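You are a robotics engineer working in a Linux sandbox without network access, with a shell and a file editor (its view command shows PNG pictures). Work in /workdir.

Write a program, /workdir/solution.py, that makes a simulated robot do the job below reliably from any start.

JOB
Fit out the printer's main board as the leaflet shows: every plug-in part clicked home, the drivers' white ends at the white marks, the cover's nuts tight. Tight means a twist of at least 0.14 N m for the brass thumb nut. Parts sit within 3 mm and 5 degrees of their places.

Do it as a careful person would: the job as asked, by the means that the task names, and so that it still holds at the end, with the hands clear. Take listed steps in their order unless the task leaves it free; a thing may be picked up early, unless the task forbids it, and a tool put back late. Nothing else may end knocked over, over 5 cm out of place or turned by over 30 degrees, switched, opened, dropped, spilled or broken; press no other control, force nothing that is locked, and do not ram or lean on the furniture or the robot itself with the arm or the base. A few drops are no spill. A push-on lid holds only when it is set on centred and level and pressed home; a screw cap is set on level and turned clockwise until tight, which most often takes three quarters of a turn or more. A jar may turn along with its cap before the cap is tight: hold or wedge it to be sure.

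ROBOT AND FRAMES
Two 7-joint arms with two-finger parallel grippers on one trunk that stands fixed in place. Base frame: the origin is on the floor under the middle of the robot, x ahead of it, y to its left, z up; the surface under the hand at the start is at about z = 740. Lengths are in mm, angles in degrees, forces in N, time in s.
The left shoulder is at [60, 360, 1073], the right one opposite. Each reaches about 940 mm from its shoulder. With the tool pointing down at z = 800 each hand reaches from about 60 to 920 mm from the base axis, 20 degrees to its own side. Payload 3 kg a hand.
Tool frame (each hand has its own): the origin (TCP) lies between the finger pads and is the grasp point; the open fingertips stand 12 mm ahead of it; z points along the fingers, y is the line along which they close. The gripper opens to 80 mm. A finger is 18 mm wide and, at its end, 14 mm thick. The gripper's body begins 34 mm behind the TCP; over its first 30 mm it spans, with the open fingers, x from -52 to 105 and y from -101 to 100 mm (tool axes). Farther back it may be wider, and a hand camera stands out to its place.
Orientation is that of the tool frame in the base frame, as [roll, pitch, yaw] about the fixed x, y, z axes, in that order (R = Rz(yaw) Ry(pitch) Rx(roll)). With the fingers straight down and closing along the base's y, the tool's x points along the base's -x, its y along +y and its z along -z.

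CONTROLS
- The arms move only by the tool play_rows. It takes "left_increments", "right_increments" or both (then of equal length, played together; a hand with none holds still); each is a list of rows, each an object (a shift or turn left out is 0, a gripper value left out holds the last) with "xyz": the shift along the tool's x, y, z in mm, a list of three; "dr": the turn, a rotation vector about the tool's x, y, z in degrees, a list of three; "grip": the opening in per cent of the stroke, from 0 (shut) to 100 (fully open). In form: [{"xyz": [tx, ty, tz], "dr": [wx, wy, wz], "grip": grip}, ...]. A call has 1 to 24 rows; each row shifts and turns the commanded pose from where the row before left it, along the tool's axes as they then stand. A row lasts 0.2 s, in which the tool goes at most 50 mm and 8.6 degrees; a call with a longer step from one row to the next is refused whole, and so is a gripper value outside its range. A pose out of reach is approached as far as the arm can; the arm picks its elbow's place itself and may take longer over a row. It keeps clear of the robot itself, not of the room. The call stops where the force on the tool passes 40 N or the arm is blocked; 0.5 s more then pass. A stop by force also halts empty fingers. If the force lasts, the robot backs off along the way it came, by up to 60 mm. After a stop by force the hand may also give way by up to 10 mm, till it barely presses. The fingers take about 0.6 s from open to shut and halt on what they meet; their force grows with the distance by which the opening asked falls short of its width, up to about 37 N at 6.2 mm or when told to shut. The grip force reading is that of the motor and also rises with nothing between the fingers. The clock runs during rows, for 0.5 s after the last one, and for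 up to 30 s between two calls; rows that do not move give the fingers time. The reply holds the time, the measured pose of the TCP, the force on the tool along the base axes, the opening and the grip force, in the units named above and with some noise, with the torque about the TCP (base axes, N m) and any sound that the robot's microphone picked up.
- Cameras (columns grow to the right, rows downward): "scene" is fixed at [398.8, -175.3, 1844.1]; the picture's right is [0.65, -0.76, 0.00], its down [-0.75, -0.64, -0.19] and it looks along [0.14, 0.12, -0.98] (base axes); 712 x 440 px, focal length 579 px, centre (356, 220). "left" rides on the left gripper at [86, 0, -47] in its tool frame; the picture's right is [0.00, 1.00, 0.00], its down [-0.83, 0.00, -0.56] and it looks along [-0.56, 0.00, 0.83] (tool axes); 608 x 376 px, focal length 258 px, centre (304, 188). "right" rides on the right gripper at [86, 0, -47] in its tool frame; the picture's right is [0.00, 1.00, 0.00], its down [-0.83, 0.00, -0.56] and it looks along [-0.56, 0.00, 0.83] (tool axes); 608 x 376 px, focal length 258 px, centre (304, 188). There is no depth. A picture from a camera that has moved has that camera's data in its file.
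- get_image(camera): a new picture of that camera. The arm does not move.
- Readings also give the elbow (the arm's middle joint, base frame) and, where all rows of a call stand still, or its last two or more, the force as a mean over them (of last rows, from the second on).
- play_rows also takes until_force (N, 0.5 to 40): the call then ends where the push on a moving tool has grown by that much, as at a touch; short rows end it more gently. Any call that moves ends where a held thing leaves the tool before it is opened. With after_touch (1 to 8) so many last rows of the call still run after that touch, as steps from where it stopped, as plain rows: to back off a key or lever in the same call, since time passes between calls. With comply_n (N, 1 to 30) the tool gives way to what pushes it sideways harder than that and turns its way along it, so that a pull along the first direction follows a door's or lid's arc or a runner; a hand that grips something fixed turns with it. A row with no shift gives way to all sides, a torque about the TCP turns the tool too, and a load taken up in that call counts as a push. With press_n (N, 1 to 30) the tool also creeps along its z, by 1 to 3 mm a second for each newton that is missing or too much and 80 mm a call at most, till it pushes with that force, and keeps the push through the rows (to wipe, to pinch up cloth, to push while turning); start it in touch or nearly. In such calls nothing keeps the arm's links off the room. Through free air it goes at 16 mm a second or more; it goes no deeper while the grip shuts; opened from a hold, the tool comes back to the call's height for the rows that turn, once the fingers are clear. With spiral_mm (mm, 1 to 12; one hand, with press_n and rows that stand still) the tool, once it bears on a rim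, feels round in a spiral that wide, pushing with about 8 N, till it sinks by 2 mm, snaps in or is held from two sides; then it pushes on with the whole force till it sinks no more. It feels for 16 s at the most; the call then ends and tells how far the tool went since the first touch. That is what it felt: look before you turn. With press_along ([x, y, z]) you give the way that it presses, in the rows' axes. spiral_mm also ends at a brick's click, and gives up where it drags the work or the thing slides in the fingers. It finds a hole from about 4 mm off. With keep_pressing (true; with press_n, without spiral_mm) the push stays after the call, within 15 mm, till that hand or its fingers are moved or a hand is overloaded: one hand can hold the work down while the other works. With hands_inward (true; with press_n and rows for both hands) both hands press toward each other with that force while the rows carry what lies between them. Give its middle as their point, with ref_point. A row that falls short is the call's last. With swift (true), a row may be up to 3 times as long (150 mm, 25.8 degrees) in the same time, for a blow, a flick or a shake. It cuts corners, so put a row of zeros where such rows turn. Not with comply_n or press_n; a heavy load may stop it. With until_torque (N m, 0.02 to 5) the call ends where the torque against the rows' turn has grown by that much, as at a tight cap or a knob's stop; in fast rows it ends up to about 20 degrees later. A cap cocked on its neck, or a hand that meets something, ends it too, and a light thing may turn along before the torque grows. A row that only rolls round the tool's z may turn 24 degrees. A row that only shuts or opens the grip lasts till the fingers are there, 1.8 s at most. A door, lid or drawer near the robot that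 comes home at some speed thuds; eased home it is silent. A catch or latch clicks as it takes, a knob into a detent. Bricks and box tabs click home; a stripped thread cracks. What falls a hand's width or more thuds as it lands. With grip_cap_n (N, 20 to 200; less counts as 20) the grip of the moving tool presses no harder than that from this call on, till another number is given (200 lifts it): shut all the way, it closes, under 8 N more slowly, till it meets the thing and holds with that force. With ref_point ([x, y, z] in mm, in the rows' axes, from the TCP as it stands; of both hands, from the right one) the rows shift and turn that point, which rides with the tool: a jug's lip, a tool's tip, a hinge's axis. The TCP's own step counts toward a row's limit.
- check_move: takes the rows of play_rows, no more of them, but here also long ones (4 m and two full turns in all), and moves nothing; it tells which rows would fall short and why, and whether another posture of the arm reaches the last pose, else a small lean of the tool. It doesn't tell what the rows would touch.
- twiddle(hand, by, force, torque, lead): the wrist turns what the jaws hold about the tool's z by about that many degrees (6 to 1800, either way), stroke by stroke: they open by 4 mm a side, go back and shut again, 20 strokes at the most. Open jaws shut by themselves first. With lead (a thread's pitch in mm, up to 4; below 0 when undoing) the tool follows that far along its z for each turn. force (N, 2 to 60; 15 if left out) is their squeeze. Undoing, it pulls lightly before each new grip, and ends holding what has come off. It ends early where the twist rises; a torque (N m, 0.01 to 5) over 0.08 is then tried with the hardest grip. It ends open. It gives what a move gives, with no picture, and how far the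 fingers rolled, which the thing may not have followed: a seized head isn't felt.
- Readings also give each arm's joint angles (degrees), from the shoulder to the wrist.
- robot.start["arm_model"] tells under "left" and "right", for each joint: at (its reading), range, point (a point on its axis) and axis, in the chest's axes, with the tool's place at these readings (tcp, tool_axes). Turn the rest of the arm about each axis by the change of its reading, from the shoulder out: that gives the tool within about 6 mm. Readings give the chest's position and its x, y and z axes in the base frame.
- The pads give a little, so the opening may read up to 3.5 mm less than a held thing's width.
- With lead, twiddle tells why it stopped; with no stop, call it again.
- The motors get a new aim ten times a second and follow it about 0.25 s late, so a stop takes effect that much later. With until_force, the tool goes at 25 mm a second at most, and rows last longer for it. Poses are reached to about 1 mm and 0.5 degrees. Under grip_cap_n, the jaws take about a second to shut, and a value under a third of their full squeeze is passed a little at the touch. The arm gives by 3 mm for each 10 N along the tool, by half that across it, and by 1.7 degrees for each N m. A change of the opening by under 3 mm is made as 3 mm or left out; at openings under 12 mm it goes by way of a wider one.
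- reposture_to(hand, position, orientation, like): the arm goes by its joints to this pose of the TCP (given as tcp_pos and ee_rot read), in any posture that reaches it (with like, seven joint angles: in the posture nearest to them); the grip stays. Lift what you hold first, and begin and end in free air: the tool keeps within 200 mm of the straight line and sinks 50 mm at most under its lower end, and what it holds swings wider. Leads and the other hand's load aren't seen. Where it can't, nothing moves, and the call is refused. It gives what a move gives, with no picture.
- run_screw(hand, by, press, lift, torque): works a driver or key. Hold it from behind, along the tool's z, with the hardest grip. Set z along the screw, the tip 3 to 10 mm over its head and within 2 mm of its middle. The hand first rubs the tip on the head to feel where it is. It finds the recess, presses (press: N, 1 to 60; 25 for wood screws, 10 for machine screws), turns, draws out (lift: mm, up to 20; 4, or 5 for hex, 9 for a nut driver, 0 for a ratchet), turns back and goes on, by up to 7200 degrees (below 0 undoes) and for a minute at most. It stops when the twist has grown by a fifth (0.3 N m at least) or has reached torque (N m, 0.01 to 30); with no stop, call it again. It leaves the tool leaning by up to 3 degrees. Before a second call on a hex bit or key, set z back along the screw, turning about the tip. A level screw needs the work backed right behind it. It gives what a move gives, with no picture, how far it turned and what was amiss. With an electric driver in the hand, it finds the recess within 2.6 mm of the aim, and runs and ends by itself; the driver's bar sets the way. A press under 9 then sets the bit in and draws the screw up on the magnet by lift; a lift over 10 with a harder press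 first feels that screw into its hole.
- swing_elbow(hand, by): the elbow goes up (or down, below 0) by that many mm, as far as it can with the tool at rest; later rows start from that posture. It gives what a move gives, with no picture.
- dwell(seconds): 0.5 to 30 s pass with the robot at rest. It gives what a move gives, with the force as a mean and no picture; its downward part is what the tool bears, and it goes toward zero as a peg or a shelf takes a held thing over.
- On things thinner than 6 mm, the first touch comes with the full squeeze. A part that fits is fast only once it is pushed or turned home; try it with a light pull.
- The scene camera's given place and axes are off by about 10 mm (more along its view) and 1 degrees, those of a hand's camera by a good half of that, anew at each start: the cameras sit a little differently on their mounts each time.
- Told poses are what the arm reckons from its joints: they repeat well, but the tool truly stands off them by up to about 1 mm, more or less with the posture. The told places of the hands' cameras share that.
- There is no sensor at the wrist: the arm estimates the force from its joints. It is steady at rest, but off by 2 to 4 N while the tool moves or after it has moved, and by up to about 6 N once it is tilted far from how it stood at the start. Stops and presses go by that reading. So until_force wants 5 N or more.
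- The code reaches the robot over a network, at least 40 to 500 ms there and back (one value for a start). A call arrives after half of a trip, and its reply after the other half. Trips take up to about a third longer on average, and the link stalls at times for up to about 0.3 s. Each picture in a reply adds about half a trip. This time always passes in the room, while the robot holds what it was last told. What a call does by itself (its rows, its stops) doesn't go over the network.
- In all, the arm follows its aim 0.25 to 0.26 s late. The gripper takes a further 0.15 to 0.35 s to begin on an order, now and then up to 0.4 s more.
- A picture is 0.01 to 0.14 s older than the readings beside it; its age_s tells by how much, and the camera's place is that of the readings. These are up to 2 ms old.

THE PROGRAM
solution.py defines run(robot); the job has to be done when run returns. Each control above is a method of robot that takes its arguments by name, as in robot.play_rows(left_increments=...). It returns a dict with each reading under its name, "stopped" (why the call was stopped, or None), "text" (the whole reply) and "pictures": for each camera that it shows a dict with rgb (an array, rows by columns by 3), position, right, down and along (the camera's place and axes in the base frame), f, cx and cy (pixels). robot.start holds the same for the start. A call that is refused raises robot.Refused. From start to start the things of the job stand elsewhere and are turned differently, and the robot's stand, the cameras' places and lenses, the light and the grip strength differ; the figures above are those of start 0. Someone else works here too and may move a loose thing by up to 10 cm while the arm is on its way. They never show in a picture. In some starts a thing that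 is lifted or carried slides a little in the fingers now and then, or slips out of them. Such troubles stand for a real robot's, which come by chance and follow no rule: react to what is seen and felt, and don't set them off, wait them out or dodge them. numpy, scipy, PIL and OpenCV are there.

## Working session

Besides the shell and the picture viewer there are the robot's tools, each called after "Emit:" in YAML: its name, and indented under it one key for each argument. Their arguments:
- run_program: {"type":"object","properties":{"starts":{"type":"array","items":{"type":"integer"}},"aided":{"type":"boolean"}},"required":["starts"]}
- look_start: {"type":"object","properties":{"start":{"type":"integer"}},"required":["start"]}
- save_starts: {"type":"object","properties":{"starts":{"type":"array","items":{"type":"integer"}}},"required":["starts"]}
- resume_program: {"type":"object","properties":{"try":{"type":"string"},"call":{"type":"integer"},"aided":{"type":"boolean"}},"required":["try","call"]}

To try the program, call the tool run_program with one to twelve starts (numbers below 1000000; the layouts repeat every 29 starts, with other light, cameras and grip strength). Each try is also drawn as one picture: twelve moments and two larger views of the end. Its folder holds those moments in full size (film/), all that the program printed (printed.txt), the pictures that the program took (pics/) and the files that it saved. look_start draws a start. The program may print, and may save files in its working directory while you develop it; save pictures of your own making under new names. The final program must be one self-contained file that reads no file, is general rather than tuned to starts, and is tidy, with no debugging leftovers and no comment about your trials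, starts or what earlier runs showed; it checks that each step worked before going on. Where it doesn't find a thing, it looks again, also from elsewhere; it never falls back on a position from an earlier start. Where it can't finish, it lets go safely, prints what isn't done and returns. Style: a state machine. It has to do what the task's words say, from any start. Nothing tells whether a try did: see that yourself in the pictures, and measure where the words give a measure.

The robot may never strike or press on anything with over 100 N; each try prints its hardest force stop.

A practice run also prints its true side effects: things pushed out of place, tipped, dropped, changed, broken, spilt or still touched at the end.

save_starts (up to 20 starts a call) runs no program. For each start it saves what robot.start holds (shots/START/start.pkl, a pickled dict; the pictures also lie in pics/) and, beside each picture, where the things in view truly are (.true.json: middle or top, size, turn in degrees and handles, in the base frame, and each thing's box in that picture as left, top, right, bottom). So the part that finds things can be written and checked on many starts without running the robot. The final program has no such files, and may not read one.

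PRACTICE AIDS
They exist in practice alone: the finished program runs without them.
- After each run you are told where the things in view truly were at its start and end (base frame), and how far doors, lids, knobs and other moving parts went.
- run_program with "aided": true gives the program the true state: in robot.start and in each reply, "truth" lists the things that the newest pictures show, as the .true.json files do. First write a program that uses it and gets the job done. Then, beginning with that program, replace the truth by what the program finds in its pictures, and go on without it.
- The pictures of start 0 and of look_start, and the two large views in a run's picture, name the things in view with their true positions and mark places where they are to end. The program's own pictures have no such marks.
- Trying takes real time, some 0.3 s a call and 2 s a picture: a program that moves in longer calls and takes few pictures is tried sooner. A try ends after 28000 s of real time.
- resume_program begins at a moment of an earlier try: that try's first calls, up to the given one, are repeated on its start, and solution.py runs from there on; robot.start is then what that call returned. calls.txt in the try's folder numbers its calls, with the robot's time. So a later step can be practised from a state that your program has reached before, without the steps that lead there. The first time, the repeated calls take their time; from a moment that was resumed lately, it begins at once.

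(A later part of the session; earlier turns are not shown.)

View /workdir/tmp/m.png

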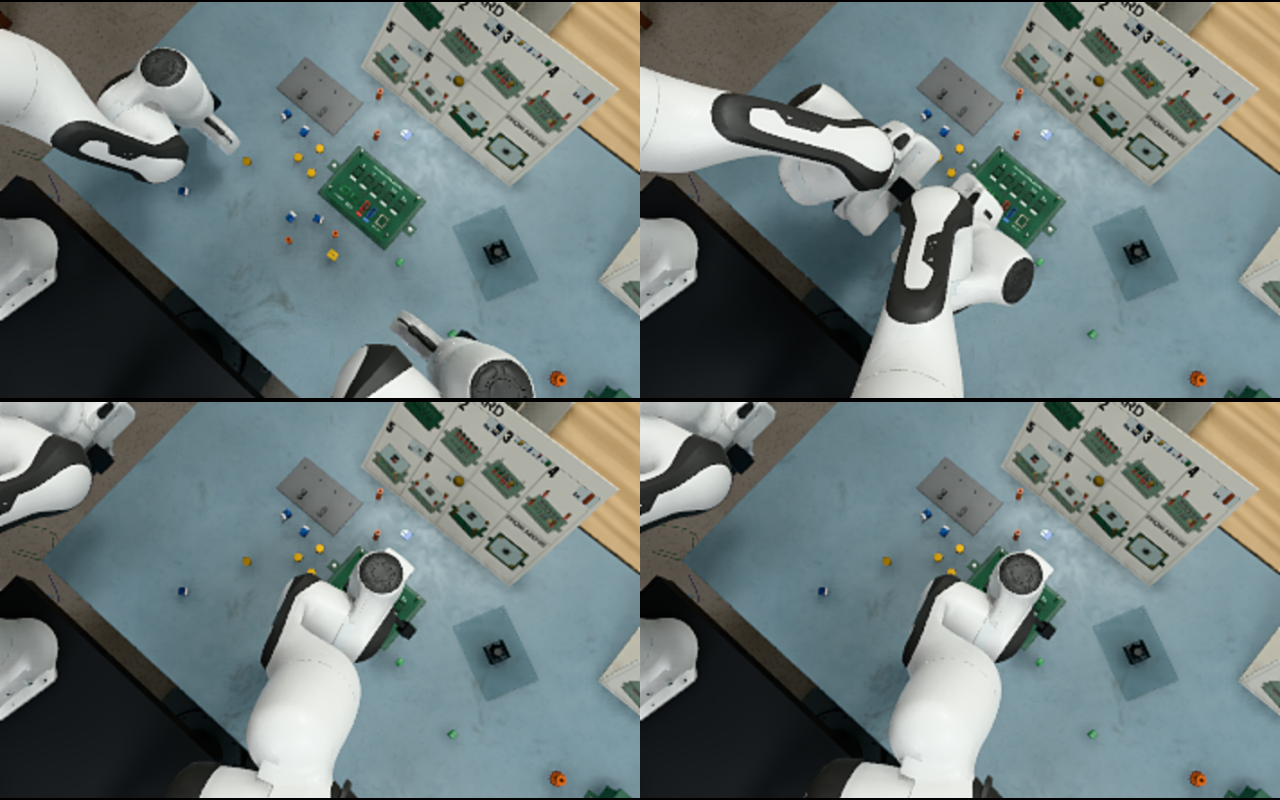

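```bash
cd /workdir; ls; wc -l src/* dev/*; cat src/a_base.py src/b1_vision.py
```

```text
dev
pics
runs
shots
solution.py
src
start0
tmp
   79 src/a_base.py
  304 src/b1_vision.py
  104 src/b2_models.py
  250 src/b3_scene.py
   77 src/b4_world.py
  121 src/c_arm.py
  218 src/d_plan.py
   53 dev/ba0.py
   38 dev/base0.py
   57 dev/base1.py
   28 dev/base2.py
   19 dev/cams0.py
   46 dev/collect1.py
   52 dev/dims.py
   20 dev/logs.py
   22 dev/logwrap.py
   14 dev/mont.py
   27 dev/vis.py
   22 dev/vis0.py
 1551 total
import copy
import itertools
from collections import namedtuple
from functools import cached_property

import cv2
import numpy as np
from scipy.spatial.transform import Rotation

# ---------------------------------------------------------------------------------------------
# Poses: 4 x 4 matrices, mm and degrees
# ---------------------------------------------------------------------------------------------

UP = np.array([0.0, 0.0, 1.0])


def pose(rotation=np.eye(3), position=(0, 0, 0)):
    matrix = np.eye(4)
    matrix[:3, :3], matrix[:3, 3] = rotation, position
    return matrix


def shift(x=0.0, y=0.0, z=0.0):
    return pose(position=(x, y, z))


def turn(x=0.0, y=0.0, z=0.0):
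    return pose(cv2.Rodrigues(np.radians([x, y, z]).astype(float))[0])


def nudge(change):
    """The pose for three shifts followed by a rotation vector."""
    return shift(*change[:3]) @ turn(*change[3:6])


def inverse(matrix):
    return pose(matrix[:3, :3].T, -matrix[:3, :3].T @ matrix[:3, 3])


def apply(matrix, points):
    return np.asarray(points, float) @ matrix[:3, :3].T + matrix[:3, 3]


def rotation_vector(matrix):
    return Rotation.from_matrix(matrix[:3, :3]).as_rotvec(degrees=True)


def unit(vectors):
    return vectors / np.maximum(np.linalg.norm(vectors, axis=-1, keepdims=True), 1e-9)


def wrap(angle):
    return (angle + 180.0) % 360.0 - 180.0


def heading(vector):
    return np.degrees(np.arctan2(vector[1], vector[0]))


def apart(one, other):
    """The distance of two points as seen from above."""
    return float(np.hypot(one[0] - other[0], one[1] - other[1]))


def hand_pose(position, yaw=0.0, pitch=0.0):
    """A tool that points down and closes level. Its camera's side rises with the pitch."""
    return shift(*position) @ turn(z=yaw) @ turn(y=180) @ turn(y=pitch)


def yaw_of(tool):
    return wrap(heading(tool[:3, 1]) - 90.0)


def pitch_of(tool):
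    return np.degrees(np.arctan2(tool[2, 0], -tool[2, 2]))


def at_height(matrix, z):
    return shift(z=z - matrix[2, 3]) @ matrix


# ---------------------------------------------------------------------------------------------
# Shapes: things made of upright prisms, sampled on their faces and along their edges
# ---------------------------------------------------------------------------------------------

RED, ORANGE, YELLOW, GREEN, BLUE, PALE, DARK, ANY = range(8)
Prism = namedtuple("Prism", "outline low high colour")


def box(x, y, z, colour):
    """A box from three ranges; a single number stands for a range of that size about zero."""
    x, y, z = (span if np.ndim(span) else (-span / 2, span / 2) for span in (x, y, z))
    return Prism(np.array([(x[0], y[0]), (x[1], y[0]), (x[1], y[1]), (x[0], y[1])], float), *z, colour)


def cylinder(diameter, z, colour, sides=20):
    angles = np.linspace(0, 2 * np.pi, sides, endpoint=False)
    return Prism(diameter / 2 * np.c_[np.cos(angles), np.sin(angles)], *z, colour)


def moved(prisms, place):
    """The prisms at a place that leaves them upright."""
    return [Prism(prism.outline @ place[:2, :2].T + place[:2, 3], prism.low + place[2, 3], prism.high + place[2, 3],
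                  prism.colour) for prism in prisms]


def spread(start, end, pitch):
    """Points in the middles of equal pieces of a line."""
    count = max(1, int(round(np.linalg.norm(np.subtract(end, start)) / pitch)))
    return np.linspace(start, end, 2 * count + 1)[1::2]


class Shape:
    def __init__(self, prisms, pitch=2.0):
        self.prisms = prisms
        planes, faces, edges, corners = [], [], [], []
        for prism in prisms:
            low, high = (np.c_[prism.outline, np.full(len(prism.outline), z)] for z in (prism.low, prism.high))
            sides = unit(np.cross(np.roll(low, -1, 0) - low, UP))
            planes.append(np.r_[np.c_[sides, -np.sum(sides * low, 1)], [(0, 0, 1, -prism.high), (0, 0, -1, prism.low)]])
            corners += [low, high]
            reach = prism.outline.min(0), prism.outline.max(0)
            mesh = max(pitch, min(reach[1] - reach[0]) / 16)
            grid = np.array([(x, y, 0) for x in spread(reach[0][0], reach[1][0], mesh)
                             for y in spread(reach[0][1], reach[1][1], mesh)])
            cell = np.prod(reach[1] - reach[0]) / len(grid)
            grid = grid[(grid @ sides.T < np.sum(sides * low, 1)).all(1)]
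            faces += [(grid + UP * prism.high, UP, cell, prism.colour), (grid + UP * prism.low, -UP, cell, prism.colour)]
            for k, side in enumerate(sides):
                way = low[(k + 1) % len(low)] - low[k]
                along, upright = spread(0 * way, way, pitch), spread(low[k], high[k], pitch)
                wall = (along[:, None] + upright).reshape(-1, 3)
                faces.append((wall, side, np.linalg.norm(way) * (prism.high - prism.low) / len(wall), prism.colour))
                edges += [(high[k] + along, unit(way), side, UP), (upright, UP, side, sides[k - 1])]
                if prism.high - prism.low > 1.0:
                    edges.append((low[k] + along, unit(way), side, -UP))
        self.planes = np.concatenate(planes)
        self.first_planes = np.cumsum([0] + [len(group) for group in planes[:-1]])
        self.corners = np.concatenate(corners)
        self.faces, self.edges = self.table(faces), self.table(edges)
        self.points = np.concatenate([self.corners, self.edges[0], self.faces[0]])

    @staticmethod
    def table(groups):
        counts = [len(group[0]) for group in groups]
        columns = list(zip(*groups))
        return [np.concatenate(columns[0])] + [np.repeat(np.array(column), counts, 0) for column in columns[1:]]

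    def open_to(self, points, eye):
        """Tells for points of the shape whether none of its prisms lies between them and an eye."""
        start = points @ self.planes[:, :3].T + self.planes[:, 3] + 0.05
        slope = self.planes[:, :3] @ eye + self.planes[:, 3] - start + 1e-9
        crossing = -start / slope
        enter = np.maximum.reduceat(np.where(slope < 0, crossing, 0), self.first_planes, 1)
        leave = np.minimum.reduceat(np.where(slope > 0, crossing, 1), self.first_planes, 1)
        return ~(np.maximum(enter, 0) < leave).any(1)

    def faces_from(self, eye):
        """The face points that an eye sees, with the solid angle and the colour of each."""
        points, normals, areas, colours = self.faces
        sight = eye - points
        angles = areas * np.sum(normals * sight, 1) / np.linalg.norm(sight, axis=1) ** 3
        seen = np.flatnonzero((angles > 0) & (colours != ANY))
        seen = seen[self.open_to(points[seen] + 0.1 * normals[seen], eye)]
        return points[seen], angles[seen], colours[seen]

    def edges_from(self, eye):
        """The points and directions of the outlines and creases that an eye sees."""
        points, directions, one, other = self.edges
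        front = [np.sum(normals * (eye - points), 1) > 0 for normals in (one, other)]
        crease = np.sum(one * other, 1) < 0.5
        seen = np.flatnonzero((front[0] != front[1]) | (front[0] & crease))
        seen = seen[self.open_to(points[seen], eye)]
        return points[seen], directions[seen]


# ---------------------------------------------------------------------------------------------
# Pictures
# ---------------------------------------------------------------------------------------------

TABLE_TINT = np.array([0.80, 0.955, 1.0], np.float32)
# What a matching pixel of each colour counts, and what it costs to claim any pixel.
GAIN = np.array([200, 200, 200, 200, 200, 130, 100], np.float32)
CLAIM = np.array([100, 100, 100, 100, 100, 50, 40], np.float32)
# Corners of a finger's end and of its slanted root: x, y beyond the pad, z in the tool frame.
FINGER_END = list(itertools.product((-9.5, 9.5), (0.0, 14.5), (-6.0, 11.0)))
FINGER_ROOT = (list(itertools.product((-10.0, 10.0), (7.0, 17.0), (-5.0,)))
               + list(itertools.product((-11.0, 11.0), (14.0, 27.0), (-24.0, -34.0))))


def ramp(values, start, end):
    return np.clip((values - start) / (end - start), 0, 1)


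class View:
    """A picture of a hand's camera, with the pose and opening that the hand had."""

    def __init__(self, arm, picture):
        self.arm, self.tool, self.gap = arm, arm.tool, arm.gap
        self.rgb = np.asarray(picture["rgb"], np.float32)
        self.size = np.array(self.rgb.shape[1::-1])
        self.focal, self.centre = picture["f"], np.array([picture["cx"], picture["cy"]]) - 0.5

    @cached_property
    def evidence(self):
        """What each pixel says for each colour: above zero for it, below zero against it."""
        return ((GAIN * self.colour_shares() - CLAIM) * self.clear[..., None]).astype(np.int8)

    def copy(self):
        """The same view with evidence of its own."""
        twin = copy.copy(self)
        twin.evidence = self.evidence.copy()
        return twin

    @property
    def camera(self):
        return self.tool @ self.arm.mount

    def pixels(self, points, to_camera=None):
        points = apply(inverse(self.camera) if to_camera is None else to_camera, points)
        return self.focal * points[..., :2] / np.maximum(points[..., 2:], 1.0) + self.centre

    def cells(self, points):
        """The rows and columns of points; those outside the picture fall on its border, which is masked."""
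        pixels = np.clip(self.pixels(points) + 0.5, 0, self.size - 1).astype(int)
        return pixels[..., 1], pixels[..., 0]

    def on_level(self, pixels, z):
        """Where the rays through pixels meet a level plane."""
        flat = (np.asarray(pixels, float) - self.centre) / self.focal
        rays = np.concatenate([flat, np.ones_like(flat[..., :1])], -1) @ self.camera[:3, :3].T
        return self.camera[:3, 3] + rays * (z - self.camera[2, 3]) / np.minimum(rays[..., 2:], -1e-3)

    @staticmethod
    def sample(image, pixels):
        """The image's values at pixel places, zero outside of it."""
        places = np.clip(pixels, -9, 9999).astype(np.float32)
        values = cv2.remap(image, places.reshape(len(places), -1, 2), None, cv2.INTER_LINEAR)
        return values.reshape(pixels.shape[:-1] + image.shape[2:])

    def outline(self, mask, points, value):
        hull = cv2.convexHull(np.round(np.clip(self.pixels(points), -3000, 3000)).astype(np.int32))
        cv2.fillConvexPoly(mask, hull, value)

    def silhouette(self, prisms, place, rim):
        """A mask of the pixels that prisms cover, widened by a rim."""
        mask = np.zeros(self.rgb.shape[:2], np.uint8)
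        for prism in prisms:
            self.outline(mask, apply(place, [(x, y, z) for x, y in prism.outline for z in (prism.low, prism.high)]), 1)
        return cv2.dilate(mask, np.ones((2 * rim + 1, 2 * rim + 1), np.uint8)) > 0

    def explain(self, prisms, place):
        """Takes the colours of a known thing out of the evidence for others."""
        for colour in {prism.colour for prism in prisms} - {ANY}:
            mask = self.silhouette([prism for prism in prisms if prism.colour == colour], place, 1)
            layer = self.evidence[..., colour]
            layer[mask] = np.minimum(layer[mask], 0)

    @cached_property
    def clear(self):
        """One where neither a finger nor the picture's border is."""
        mask = np.ones(self.rgb.shape[:2], np.float32)
        for sign, corners in itertools.product((-1, 1), (FINGER_END, FINGER_ROOT)):
            self.outline(mask, apply(self.tool, np.add(corners, (0, self.gap / 2, 0)) * (1, sign, 1)), 0)
        return cv2.erode(mask, np.ones((5, 5), np.uint8), borderValue=0)

    def colour_shares(self):
        """How well each pixel fits each colour, after the table's tint has set the white balance."""
        smooth = cv2.GaussianBlur(self.rgb, (0, 0), 0.6)
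        some = smooth[::4, ::4].reshape(-1, 3) + 1
        ratios = some[:, :2] / some[:, 2:]
        table = some[(abs(ratios - TABLE_TINT[:2]) < (0.2, 0.12)).all(1) & (ratios[:, 0] < 0.95 * ratios[:, 1])
                     & (some[:, 2] > 50)]
        if len(table) < 0.05 * len(some):
            table = np.median(some[:, 2]) * TABLE_TINT[None]
        tint = np.median(table / table[:, 2:], 0)
        red, green, blue = cv2.split(smooth * (TABLE_TINT / tint / np.percentile(table[:, 2], 65)).astype(np.float32))
        top, low = np.maximum(np.maximum(red, green), blue), np.minimum(green, blue)
        scale = np.maximum(top + 0.1, 0.45)
        warm = ramp((red - low) / scale, 0.14, 0.26) * ramp((red - green) / scale, -0.12, -0.03)
        hue = (green - blue) / np.maximum(red - low, 0.01)
        past_red, past_orange = ramp(hue, 0.1, 0.22), ramp(hue, 0.48, 0.62)
        grey = ramp((np.maximum(green, blue) - red) / scale, 0.13, 0.06) * (1 - warm) * ramp(top, 0.35, 0.5)
        return cv2.merge([warm * (1 - past_red) * ramp(hue, -0.6, -0.3), warm * past_red * (1 - past_orange),
                          warm * past_orange, ramp((green - np.maximum(red, blue)) / scale, 0.03, 0.13),
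                          ramp((blue - np.maximum(1.05 * green, red)) / scale, 0.06, 0.15), grey,
                          ramp(top, 0.45, 0.28)])


# ---------------------------------------------------------------------------------------------
# Fitting shapes to pictures
# ---------------------------------------------------------------------------------------------

def agreement(shape, place, views, offsets=np.zeros((1, 3))):
    """For shifted places of a shape: how many pixels speak for it, and how many could."""
    score, most = np.zeros(len(offsets)), np.full(len(offsets), 1e-6)
    for view in views:
        points, angles, colours = shape.faces_from(apply(inverse(place), view.camera[:3, 3]))
        rows, columns = view.cells(apply(place, points) + offsets[:, None])
        weights = view.clear[rows, columns] * angles * view.focal ** 2
        score += np.sum(weights * view.evidence[rows, columns, colours], 1)
        most += weights @ (GAIN - CLAIM)[colours]
    return score, most


def level_offsets(reach, step):
    steps = np.arange(-reach, reach + step / 2, step)
    return np.array([(x, y, 0.0) for x in steps for y in steps])


def best_place(shape, places, views, offsets):
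    """The best of some places, each tried with all offsets: its score, its share and itself."""
    results = []
    for place in places:
        score, most = agreement(shape, place, views, offsets)
        best = score.argmax()
        results.append((score[best], score[best] / most[best], shift(*offsets[best]) @ place))
    return max(results, key=lambda result: result[0])


def climb(shape, place, views, axes, steps):
    """Shifts a shape along some axes, in ever finer steps, to where it agrees best."""
    pattern = np.array(list(itertools.product((0, -1, 1), repeat=len(axes)))) @ axes
    for step in steps:
        place = best_place(shape, [place], views, step * pattern)[2]
    return place


def turned(place, angle):
    """A place turned about the upright through its origin."""
    return pose(turn(z=angle)[:3, :3] @ place[:3, :3], place[:3, 3])


def find_edges(view, shape, to_camera, reach, clear):
    """Matches a shape's edges to the picture: points, normals, the lines found and their weights."""
    points, directions = shape.edges_from(inverse(to_camera)[:3, 3])
    pixels = view.pixels(points, to_camera)
    along = unit(view.pixels(points + 0.1 * directions, to_camera) - pixels)
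    normals = along[:, ::-1] * (1, -1)
    steps = np.arange(-reach - 1.0, reach + 1.1, 0.5)
    probes = pixels[:, None] + normals[:, None] * steps[:, None]
    usable = (view.sample(clear, probes) > 0.99).all(1) if len(points) else np.zeros(0, bool)
    points, pixels, along, normals, probes = (item[usable] for item in (points, pixels, along, normals, probes))
    if not len(points):
        return points, normals, np.zeros(0), np.zeros(0)
    profiles = sum(view.sample(view.rgb, probes + side * along[:, None]) for side in (-1, 0, 1)) / 3
    slopes = np.linalg.norm(profiles[:, 2:] - profiles[:, :-2], axis=2)
    slopes = (slopes[:, :-2] + 2 * slopes[:, 1:-1] + slopes[:, 2:]) / 4
    steps = steps[2:-2]
    peaks = (slopes[:, 1:-1] >= slopes[:, :-2]) & (slopes[:, 1:-1] > slopes[:, 2:])
    merit = peaks * np.sqrt(slopes[:, 1:-1]) * np.exp(-0.5 * (steps[1:-1] / (0.6 * reach)) ** 2)
    index, best = np.arange(len(points)), merit.argmax(1) + 1
    before, peak, after = (slopes[index, best + k] for k in (-1, 0, 1))
    found = steps[best] + np.clip(0.25 * (before - after) / np.minimum(before - 2 * peak + after, -1e-6), -0.5, 0.5)
    return points, normals, np.sum(pixels * normals, 1) + found, ramp(peak, 5.0, 25.0) * (merit.max(1) > 0)


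def fit_edges(sightings, spreads, reaches=(4.0, 3.0, 2.0, 2.0), start=None):
    """Finds the values that lay shapes' edges on those of pictures.

    A sighting is a view, a shape, a function from the values to the shape's pose before the camera,
    and the mask of usable pixels. The spreads tell how far from zero each value may be expected.
    Returns the values and the share of the edges that were met.
    """
    spreads = np.asarray(spreads, float)
    values = np.zeros(len(spreads)) if start is None else np.array(start, float)
    for reach in reaches:
        matches = [find_edges(view, shape, where(values), reach, clear) for view, shape, where, clear in sightings]
        strength = np.concatenate([match[3] for match in matches])

        def misses(trial):
            return np.concatenate([np.sum(view.pixels(points, where(trial)) * normals, 1) - lines
                                   for (view, _, where, _), (points, normals, lines, _) in zip(sightings, matches)])

        miss = misses(values)
        slopes = np.stack([(misses(values + step) - miss) / 0.01 for step in 0.01 * np.eye(len(values))], 1)
        change = np.zeros(len(values))
        for width in (reach, 0.5 * reach, 0.25 * reach, 0.25 * reach):
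            weighted = slopes.T * strength / (1 + ((miss + slopes @ change) / width) ** 2) ** 2
            change = -np.linalg.solve(weighted @ slopes + np.diag(spreads ** -2), weighted @ miss + values / spreads ** 2)
        values = values + change
        miss = miss + slopes @ change
    return values, float(np.sum(strength * (abs(miss) < 0.8)) / max(len(miss), 1))
```

```bash
cd /workdir; cat src/b2_models.py src/b3_scene.py
```

```text
# ---------------------------------------------------------------------------------------------
# The parts, the board and what else stands on the table
# ---------------------------------------------------------------------------------------------

UPRIGHT, INVERTED, ON_SIDE, ON_END, ON_OTHER_END = turn(), turn(x=180), turn(y=90), turn(x=90), turn(x=-90)


class Kind:
    """A kind of part. Its frame has the origin under its foot, z up as fitted and y as the fingers close.

    period: the turn about z after which it looks the same, zero if it is round
    rests: the ways it can lie on the table
    hold: the height of the TCP over its foot when it is held for fitting
    split: the height at which two hands meet when one passes it to the other
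    """

    def __init__(self, name, colour, prisms, period, rests, hold, split):
        self.name, self.colour, self.period, self.rests = name, colour, period, rests
        self.hold, self.split = hold, split
        body = next(prism for prism in prisms if prism.colour == colour)
        self.middle = np.r_[0.0, 0.0, (body.low + body.high) / 2]
        self.shape, self.rough = Shape(prisms, max(1.0, np.ptp(prisms[-1].outline) / 50)), Shape(prisms, 3.0)
        self.size = np.ptp(Shape([prism for prism in prisms if prism.colour != ANY]).corners, axis=0)


def fuse(name, colour):
    blades = [box(0.6, span, (0.2, 6.9), PALE) for span in ((-7.3, -2.0), (2.0, 7.3))]
    return Kind(name, colour, [box(4.6, 18.7, (6.9, 19.8), colour)] + blades, 180,
                [ON_SIDE, ON_END, INVERTED, UPRIGHT], 26.0, 13.0)


DRIVER = Kind("driver", BLUE, [box(13.4, (-5.5, 9.0), (8.8, 21.3), BLUE), box(13.8, (-9.8, -5.5), (8.8, 19.6), PALE),
                               box(15.0, 19.7, (7.8, 8.8), ANY), box(12.4, 17.4, (0.0, 7.8), DARK)],
              360, [UPRIGHT, ON_SIDE, ON_END, ON_OTHER_END, INVERTED], 23.0, 13.5)
RELAY = Kind("relay", YELLOW, [box(16.7, 20.7, (7.8, 25.2), YELLOW), box(14.4, 18.4, (0.0, 7.8), DARK)],
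             180, [UPRIGHT, ON_SIDE, ON_END, INVERTED], 26.0, 15.5)
TERMINAL = Kind("terminal block", GREEN, [box(15.2, 12.1, (9.8, 22.3), GREEN), box(13.5, 8.6, (0.0, 9.8), GREEN)],
                180, [UPRIGHT, ON_SIDE, ON_END, INVERTED], 24.0, 15.0)
RED_FUSE, BLUE_FUSE = fuse("red fuse", RED), fuse("blue fuse", BLUE)
SLEEVE = Kind("sleeve", ORANGE, [cylinder(12.0, (0.0, 39.8), ORANGE)], 0, [UPRIGHT, ON_SIDE], 38.0, 24.0)
COVER = Kind("cover", DARK, [box(39.6, 39.6, (3.7, 23.4), DARK), box(169.8, 119.8, (0.0, 3.7), ANY)],
             180, [UPRIGHT], 21.0, None)
NUT = Kind("nut", YELLOW, [cylinder(19.3, (5.0, 14.9), YELLOW), cylinder(10.7, (0.0, 5.0), YELLOW)],
           0, [UPRIGHT, INVERTED, ON_SIDE], 16.0, 10.0)
SMALL_KINDS = [DRIVER, RELAY, TERMINAL, RED_FUSE, BLUE_FUSE, SLEEVE, NUT]

# A seat: the pose of a fitted part on the board, and how far above it the part first meets the board.
Seat = namedtuple("Seat", "kind place entry")
BOARD_HEIGHT, POST_HEIGHT = 16.2, 50.5
POSTS = [(50.0, 75.0), (-50.0, -75.0), (50.0, -75.0), (-50.0, 75.0)]


def seat(kind, x, y, z, entry):
    return Seat(kind, shift(x, y, z) @ turn(z=-90), entry)


# The leaflet's steps in their order.
STEPS = [[seat(DRIVER, 20, y, 0, 7.2) for y in (56, 28, 0, -28, -56)],
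         [seat(RELAY, -28, -50, 0, 7.5)],
         [seat(BLUE_FUSE, -28, -22, -0.5, 9.8)],
         [seat(RED_FUSE, -28, -3, -0.5, 9.8)],
         [seat(TERMINAL, -28, y, 0, 9.0) for y in (24, 52)],
         [seat(SLEEVE, x, y, 0, POST_HEIGHT) for x, y in POSTS],
         [seat(COVER, 0, 0, 40, POST_HEIGHT - 40)],
         [seat(NUT, x, y, 43, POST_HEIGHT - 43) for x, y in POSTS]]


def bare_board():
    prisms = [box(136.3, 186.2, (-15.7, -8.0), GREEN), box(120.0, 170.0, (-1.0, 0.0), GREEN),
              box(23.7, 233.3, (-15.7, -12.3), GREEN)]
    label = {colour: box((-23.3, -14.9), 14.5, (0.0, 0.1), colour) for colour in (RED, BLUE)}
    sockets = {DRIVER: [box(22.4, 17.3, (0.0, 6.9), DARK), box((-19.35, -13.9), 16.4, (0.0, 0.1), PALE)],
               RELAY: [box(24.0, 20.0, (0.0, 7.3), PALE)],
               TERMINAL: [box(13.9, 18.9, (0.0, 8.8), GREEN)],
               RED_FUSE: [box(24.0, 10.7, (0.0, 9.4), RED), label[RED]],
               BLUE_FUSE: [box(24.0, 10.7, (0.0, 9.4), BLUE), label[BLUE]],
               SLEEVE: [cylinder(4.9, (0.0, POST_HEIGHT), ANY, 8)]}
    for kind, place, _ in itertools.chain(*STEPS):
        prisms += moved(sockets.get(kind, []), shift(*place[:2, 3]))
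    return Shape(prisms, 3.0)


BOARD = bare_board()
TRAY = Shape([box(97.4, 169.0, (0.0, 5.8), PALE)]
             + [box((-37.0, -14.0), (y - 4.5, y + 4.5), (5.8, 14.0), ANY) for y in (-30, 30)]
             + [box((26.0, 30.0), (y - 2.0, y + 2.0), (5.8, 21.0), ANY) for y in (-66, -22, 22, 66)], 3.0)
# The leaflet's front: its frame has the origin in the middle of its foot and leans back with it.
LEAFLET = Shape([box((0.0, 2.0), 420.0, (0.0, 350.0), PALE)], 7.0)
LEAFLET_LEAN = turn(y=19)


class PadLines:
    """The crisp edges of the two finger pads, in the tool frame."""
    SEGMENTS = np.array([[(8.64, 2.0, 10.35), (8.64, 8.0, 10.4)], [(8.64, 9.32, 8.0), (8.64, 9.39, -4.0)],
                         [(7.0, 7.97, -5.2), (-8.0, 7.97, -5.2)], [(-9.36, 1.5, -4.5), (-9.36, 7.5, -4.6)]])

    def __init__(self, gap):
        segments = np.concatenate([(self.SEGMENTS + (0, gap / 2, 0)) * (1, sign, 1) for sign in (-1, 1)])
        self.edges = Shape.table([(spread(start, end, 0.2), unit(end - start)) for start, end in segments])

    def edges_from(self, _):
        return self.edges


# ---------------------------------------------------------------------------------------------
# Finding things in pictures
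# ---------------------------------------------------------------------------------------------

TABLE_ABOUT = 740.0


def from_above(views, corner, size, z, cell, blur):
    """The mean evidence for each colour on a level plane, and the plane's points. Rows run along x."""
    x, y = np.meshgrid(*(corner[k] + np.arange(0, size[k], cell) for k in (0, 1)), indexing="ij")
    points = np.stack([x, y, np.full_like(x, z)], -1)
    total, seen = np.zeros(x.shape + (len(GAIN),), np.float32), np.zeros(x.shape, np.float32)
    for view in views:
        cells = view.cells(points)
        total += view.evidence[cells]
        seen += view.clear[cells]
    mean = total / (np.maximum(seen, 2)[..., None] * (GAIN - CLAIM))
    return cv2.blur(mean, tuple(int(side / cell) // 2 * 2 + 1 for side in blur[::-1])), points


def highest(values, points):
    return points[np.unravel_index(np.argmax(values), values.shape)]


def seeing(views, point, count):
    """The views that have a point nearest to their middle."""
    return sorted(views, key=lambda view: np.linalg.norm(view.pixels(point) - view.centre))[:count]


def find_board(views):
    """The rough pose of the board, or None."""
    maps = [from_above(views, (300, -500), (700, 1000), TABLE_ABOUT + 8, 4.0, (side, side)) for side in (120, 230)]
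    middle = highest((maps[0][0] - maps[1][0])[..., GREEN], maps[0][1]) + UP * (BOARD_HEIGHT - 8)
    views = seeing(views, middle, 2)
    place = shift(*middle)
    for yaws, reach, step in ((range(0, 180, 15), 32, 8), (range(0, 360, 180), 8, 4), (range(-9, 10, 3), 6, 3)):
        _, share, place = best_place(BOARD, [turned(place, yaw) for yaw in yaws], views, level_offsets(reach, step))
    return place if share > 0.4 else None


def pad_sightings(arm, views):
    return [(view, PadLines(view.gap), lambda values: inverse(arm.mount @ nudge(values)), np.ones_like(view.clear))
            for view in views]


def calibrate_on_pads(arm, views):
    """Corrects the place of an arm's camera by where it sees the open fingers."""
    mean = cv2.GaussianBlur(np.mean([view.rgb.mean(2) for view in views], 0), (0, 0), 1.5)
    contrast = np.sqrt(np.hypot(*np.gradient(mean)))
    points = apply(inverse(arm.mount), PadLines(views[0].gap).edges[0][::5])
    offsets = np.concatenate([level_offsets(18, 0.9) + UP * depth for depth in range(-30, 31, 2)])
    scores = views[0].sample(contrast, views[0].pixels(points - offsets[:, None], np.eye(4))).sum(1)
    arm.mount = arm.mount @ shift(*offsets[scores.argmax()])
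    values, _ = fit_edges(pad_sightings(arm, views), [2, 2, 2, 0.01, 0.01, 0.3], (5.0, 3.0, 2.0))
    arm.mount = arm.mount @ nudge(values)


def calibrate_on_board(arm, views, board):
    """Corrects the aim of an arm's camera; returns the board's pose as this arm reckons it, and the fit."""
    for steps in ((4, 4, 2, 2), (1, 1, 0.5)):
        board = climb(BOARD, board, views, np.eye(3), steps)
        board = best_place(BOARD, [turned(board, yaw) for yaw in range(-4, 5)], views, level_offsets(1, 1))[2]

    def board_before(view):
        return lambda values: inverse(view.camera @ nudge(values)) @ board @ shift(*values[6:9]) @ turn(z=values[9])

    sightings = [(view, BOARD, board_before(view), view.clear) for view in views] + pad_sightings(arm, views)
    values, share = fit_edges(sightings, [2, 2, 2, 1, 1, 1, 5, 5, 5, 2], (7.0, 5.0, 4.0, 3.0, 2.0, 2.0))
    arm.mount = arm.mount @ nudge(values)
    return board @ shift(*values[6:9]) @ turn(z=values[9]), share


def fit_place(shape, place, views, spreads, reaches, masks=None):
    """Shifts a shape along, and turns it about, the base's axes till its edges fit. Gives its pose and the fit."""
    middle = apply(place, shape.corners).mean(0)

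    def moved_by(values):
        return shift(*middle) @ nudge(values) @ shift(*-middle) @ place

    def before(view):
        to_camera = inverse(view.camera)
        return lambda values: to_camera @ moved_by(values)

    masks = masks or [view.clear for view in views]
    values, share = fit_edges([(view, shape, before(view), mask) for view, mask in zip(views, masks)], spreads, reaches)
    return moved_by(values), share


def find_leaflet(views, board):
    """The pose of the leaflet, or None. Behind the board, the table ends at the white margin of its foot."""
    votes, points = from_above(views, board[:2, 3] + (80, -350), (260, 700), board[2, 3] - BOARD_HEIGHT, 2.0, (2, 2))
    pale, middle = votes[..., PALE], np.array(votes.shape[1::-1]) / 2
    lines = []
    for yaw in np.arange(-15.0, 15.1, 0.5):
        to_level = cv2.getRotationMatrix2D(tuple(middle), -yaw, 1.0)
        level = cv2.warpAffine(pale, to_level, pale.shape[::-1], borderMode=cv2.BORDER_REPLICATE)
        bands = cv2.blur(level, (211, 5))
        steps = bands[5:] - bands[:-5]
        row, column = np.unravel_index(steps.argmax(), steps.shape)
        foot = cv2.invertAffineTransform(to_level) @ (column, row + 2.5, 1)
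        lines.append((steps[row, column], yaw, points[0, 0] + 2.0 * np.r_[foot[::-1], 0]))
    step, yaw, foot = max(lines, key=lambda line: line[0])
    return shift(*foot) @ turn(z=yaw) @ LEAFLET_LEAN if step > 0.5 else None


def find_tray(views, board):
    """The pose of the tray, which lies to the left of the board, or None."""
    level = board[2, 3] - BOARD_HEIGHT
    votes, points = from_above(views, board[:2, 3] + (-200, 100), (400, 400), level + 6, 4.0, (100, 170))
    place = at_height(shift(*highest(votes[..., PALE], points)), level)
    views = seeing(views, place[:3, 3], 4)
    for yaws, reach, step in ((range(-40, 41, 10), 24, 8), (range(-6, 7, 2), 6, 3)):
        _, share, place = best_place(TRAY, [turned(place, yaw) for yaw in yaws], views, level_offsets(reach, step))
    return fit_place(TRAY, place, views, [4, 4, 0.1, 0.01, 0.01, 3], (5.0, 3.0, 2.0))[0] if share > 0.3 else None


class Part:
    """A loose part where it was last seen."""

    def __init__(self, kind, place, score=0.0, share=1.0, fit=0.0):
        self.kind, self.place, self.score, self.share, self.fit = kind, place, score, share, fit

    @property
    def centre(self):
        return apply(self.place, self.kind.middle)

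    @property
    def bottom(self):
        return apply(self.place, self.kind.shape.corners)[:, 2].min()

    @property
    def upright(self):
        return self.place[2, 2] > 0.8

    def moved(self, change):
        """The part shifted by a pose's position and turned by its rotation about its own middle."""
        return Part(self.kind, shift(*self.centre) @ change @ shift(*-self.centre) @ self.place)

    def levelled(self):
        """The part turned on to its nearest face, and the angle of that turn."""
        if self.kind.period or abs(self.place[2, 2]) > 0.7:
            axis = np.argmax(abs(self.place[2, :3]))
            upward = self.place[:3, axis] * np.sign(self.place[2, axis])
        else:
            upward = unit(UP - self.place[2, 2] * self.place[:3, 2])
        lean = np.degrees(np.arccos(min(upward[2], 1.0)))
        return self.moved(turn(*lean * unit(np.cross(upward, UP)))), lean

    def stances(self):
        """The poses that the part cannot be told apart in. Lying, a round part has its y level."""
        if self.kind.period:
            return [self.place @ turn(z=angle) for angle in range(0, 360, self.kind.period)]
        if abs(self.place[2, 2]) > 0.7:
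            return [self.place @ turn(z=angle) for angle in range(0, 360, 15)]
        place = self.place @ turn(z=heading(self.place[2]))
        ends = [place] + [place @ shift(z=self.kind.size[2]) @ turn(x=180)] * (self.kind is SLEEVE)
        return [end @ turn(z=angle) for end in ends for angle in (0, 180)]


def resting(kind, rotation, point):
    """The pose of a part that is turned in a given way and rests on a point."""
    place = rotation @ shift(*-kind.middle)
    return shift(*point) @ shift(z=-apply(place, kind.shape.corners)[:, 2].min()) @ place


def guesses(kinds, views, point, all_rests):
    """Poses of parts resting near a point, the one that suits the colours best first."""
    found = []
    for kind in kinds:
        for rest in kind.rests if all_rests else kind.rests[:2]:
            period = kind.period if rest[2, 2] ** 2 > 0.5 else 180 if kind is SLEEVE else 360
            for first in range(0, max(period, 1), 90):
                places = [resting(kind, turn(z=yaw) @ rest, point) for yaw in range(first, first + 90, 18 if period else 90)]
                score, share, place = best_place(kind.rough, places, views, level_offsets(8, 2.7))
                found.append((score, kind, period, place))
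    parts = []
    for _, kind, period, place in sorted(found, key=lambda item: -item[0])[:8]:
        options = [(climb(kind.rough, shift(z=rise) @ place, views, np.eye(3)[:2], (2.0, 2.0, 1.0)), 1 - 0.03 * rise)
                   for rise in (0, 3, 6)]
        place, trust = max(options, key=lambda option: agreement(kind.rough, option[0], views)[0] * option[1])
        middle = shift(*apply(place, kind.middle))
        places = [middle @ turn(z=yaw) @ inverse(middle) @ place for yaw in (range(-12, 13, 6) if period else (0,))]
        score, share, place = best_place(kind.shape, places, views, level_offsets(1.0, 1.0))
        parts.append(Part(kind, place, score * trust, share))
    return sorted(parts, key=lambda part: -part.score)


def same_colour(colour):
    return [kind for kind in SMALL_KINDS if kind.colour == colour]


def settle(part, views, floor):
    """Fits a part to the edges of close pictures; one that lies about flat on its floor is laid on it."""
    kind = part.kind
    place, fit = fit_place(kind.shape, part.place, views, [3, 3, 3, 6, 6, 10], (5.0, 4.0, 3.0, 2.0, 2.0))
    level, lean = Part(kind, place).levelled()
    if lean < 12.0 and abs(level.bottom - floor) < 2.0:
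        flat, flat_fit = fit_place(kind.shape, shift(z=floor - level.bottom) @ level.place, views,
                                   [2, 2, 0.1, 0.001, 0.001, 5], (3.0, 2.0, 2.0))
        if flat_fit > fit - 0.1:
            place, fit = flat, flat_fit
    score, most = agreement(kind.shape, place, views)
    aloft = max(abs(Part(kind, place).bottom - floor) - 1.0, 0.0)
    return Part(kind, place, score[0] * (0.3 + fit) * (1 - 0.02 * aloft), score[0] / most[0], fit)


def find_small_parts(views, corner, size, world, all_rests):
    """The small parts in a rectangle of the table, roughly placed."""
    maps = [from_above(views, corner, size, world.table + height, 3.0, (9, 9)) for height in (4, 11, 18, 28)]
    votes, points = np.max([votes for votes, _ in maps], 0), maps[0][1]
    found = []
    for colour in (RED, ORANGE, YELLOW, GREEN, BLUE):
        layer = cv2.GaussianBlur(votes[..., colour], (0, 0), 1.0)
        for point in points[(layer > 0.12) & (layer == cv2.dilate(layer, np.ones((7, 7), np.uint8)))]:
            if not world.in_work_area(point):
                continue
            point = np.r_[point[:2], world.floor_at(point)]
            found.append(guesses(same_colour(colour), seeing(views, point, 3), point, all_rests)[0])
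    parts, views = [], [view.copy() for view in views]
    for part in sorted(found, key=lambda part: -part.share):
        score, most = agreement(part.kind.shape, part.place, seeing(views, part.centre, 3))
        if score[0] > 0.3 * most[0] and world.in_work_area(part.centre):
            parts.append(part)
            for view in views:
                view.explain(part.kind.shape.prisms, part.place)
    return parts


def examine(part, views, world):
    """The exact kind and pose of a roughly known small part."""
    point = np.r_[part.centre[:2], world.floor_at(part.centre)]
    options = guesses(same_colour(part.kind.colour), views, point, True)
    return max((settle(option, views, point[2]) for option in options if option.score > 0.6 * options[0].score),
               key=lambda option: option.score, default=None)


def find_cover(views, corner, size, world):
    """The cover in a rectangle of the table, or None. Its fan shows the place, its clear plate the turn."""
    (inner, points), (outer, _) = (from_above(views, corner, size, world.table + 20, 4.0, (side, side)) for side in (36, 80))
    allowed = world.in_work_area(points) & (abs(apply(inverse(world.board), points)[..., :2]) > (70, 95)).any(-1)
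    point = np.r_[highest((inner - outer)[..., DARK] * allowed, points)[:2], world.table]
    views = seeing(views, point, 3)
    places = [shift(*point) @ turn(z=yaw) for yaw in range(0, 90, 6)]
    _, share, place = best_place(COVER.rough, places, views, level_offsets(8, 2))
    fits = [fit_place(COVER.shape, turned(place, yaw), views, [3, 3, 0.3, 0.001, 0.001, 5], (8.0, 5.0, 3.0, 2.0, 2.0))
            for yaw in (-5, 0, 5, 85, 90, 95)]
    place, fit = max(fits, key=lambda result: result[1])
    return Part(COVER, place, share=share, fit=fit) if share > 0.3 and fit > 0.2 else None
```

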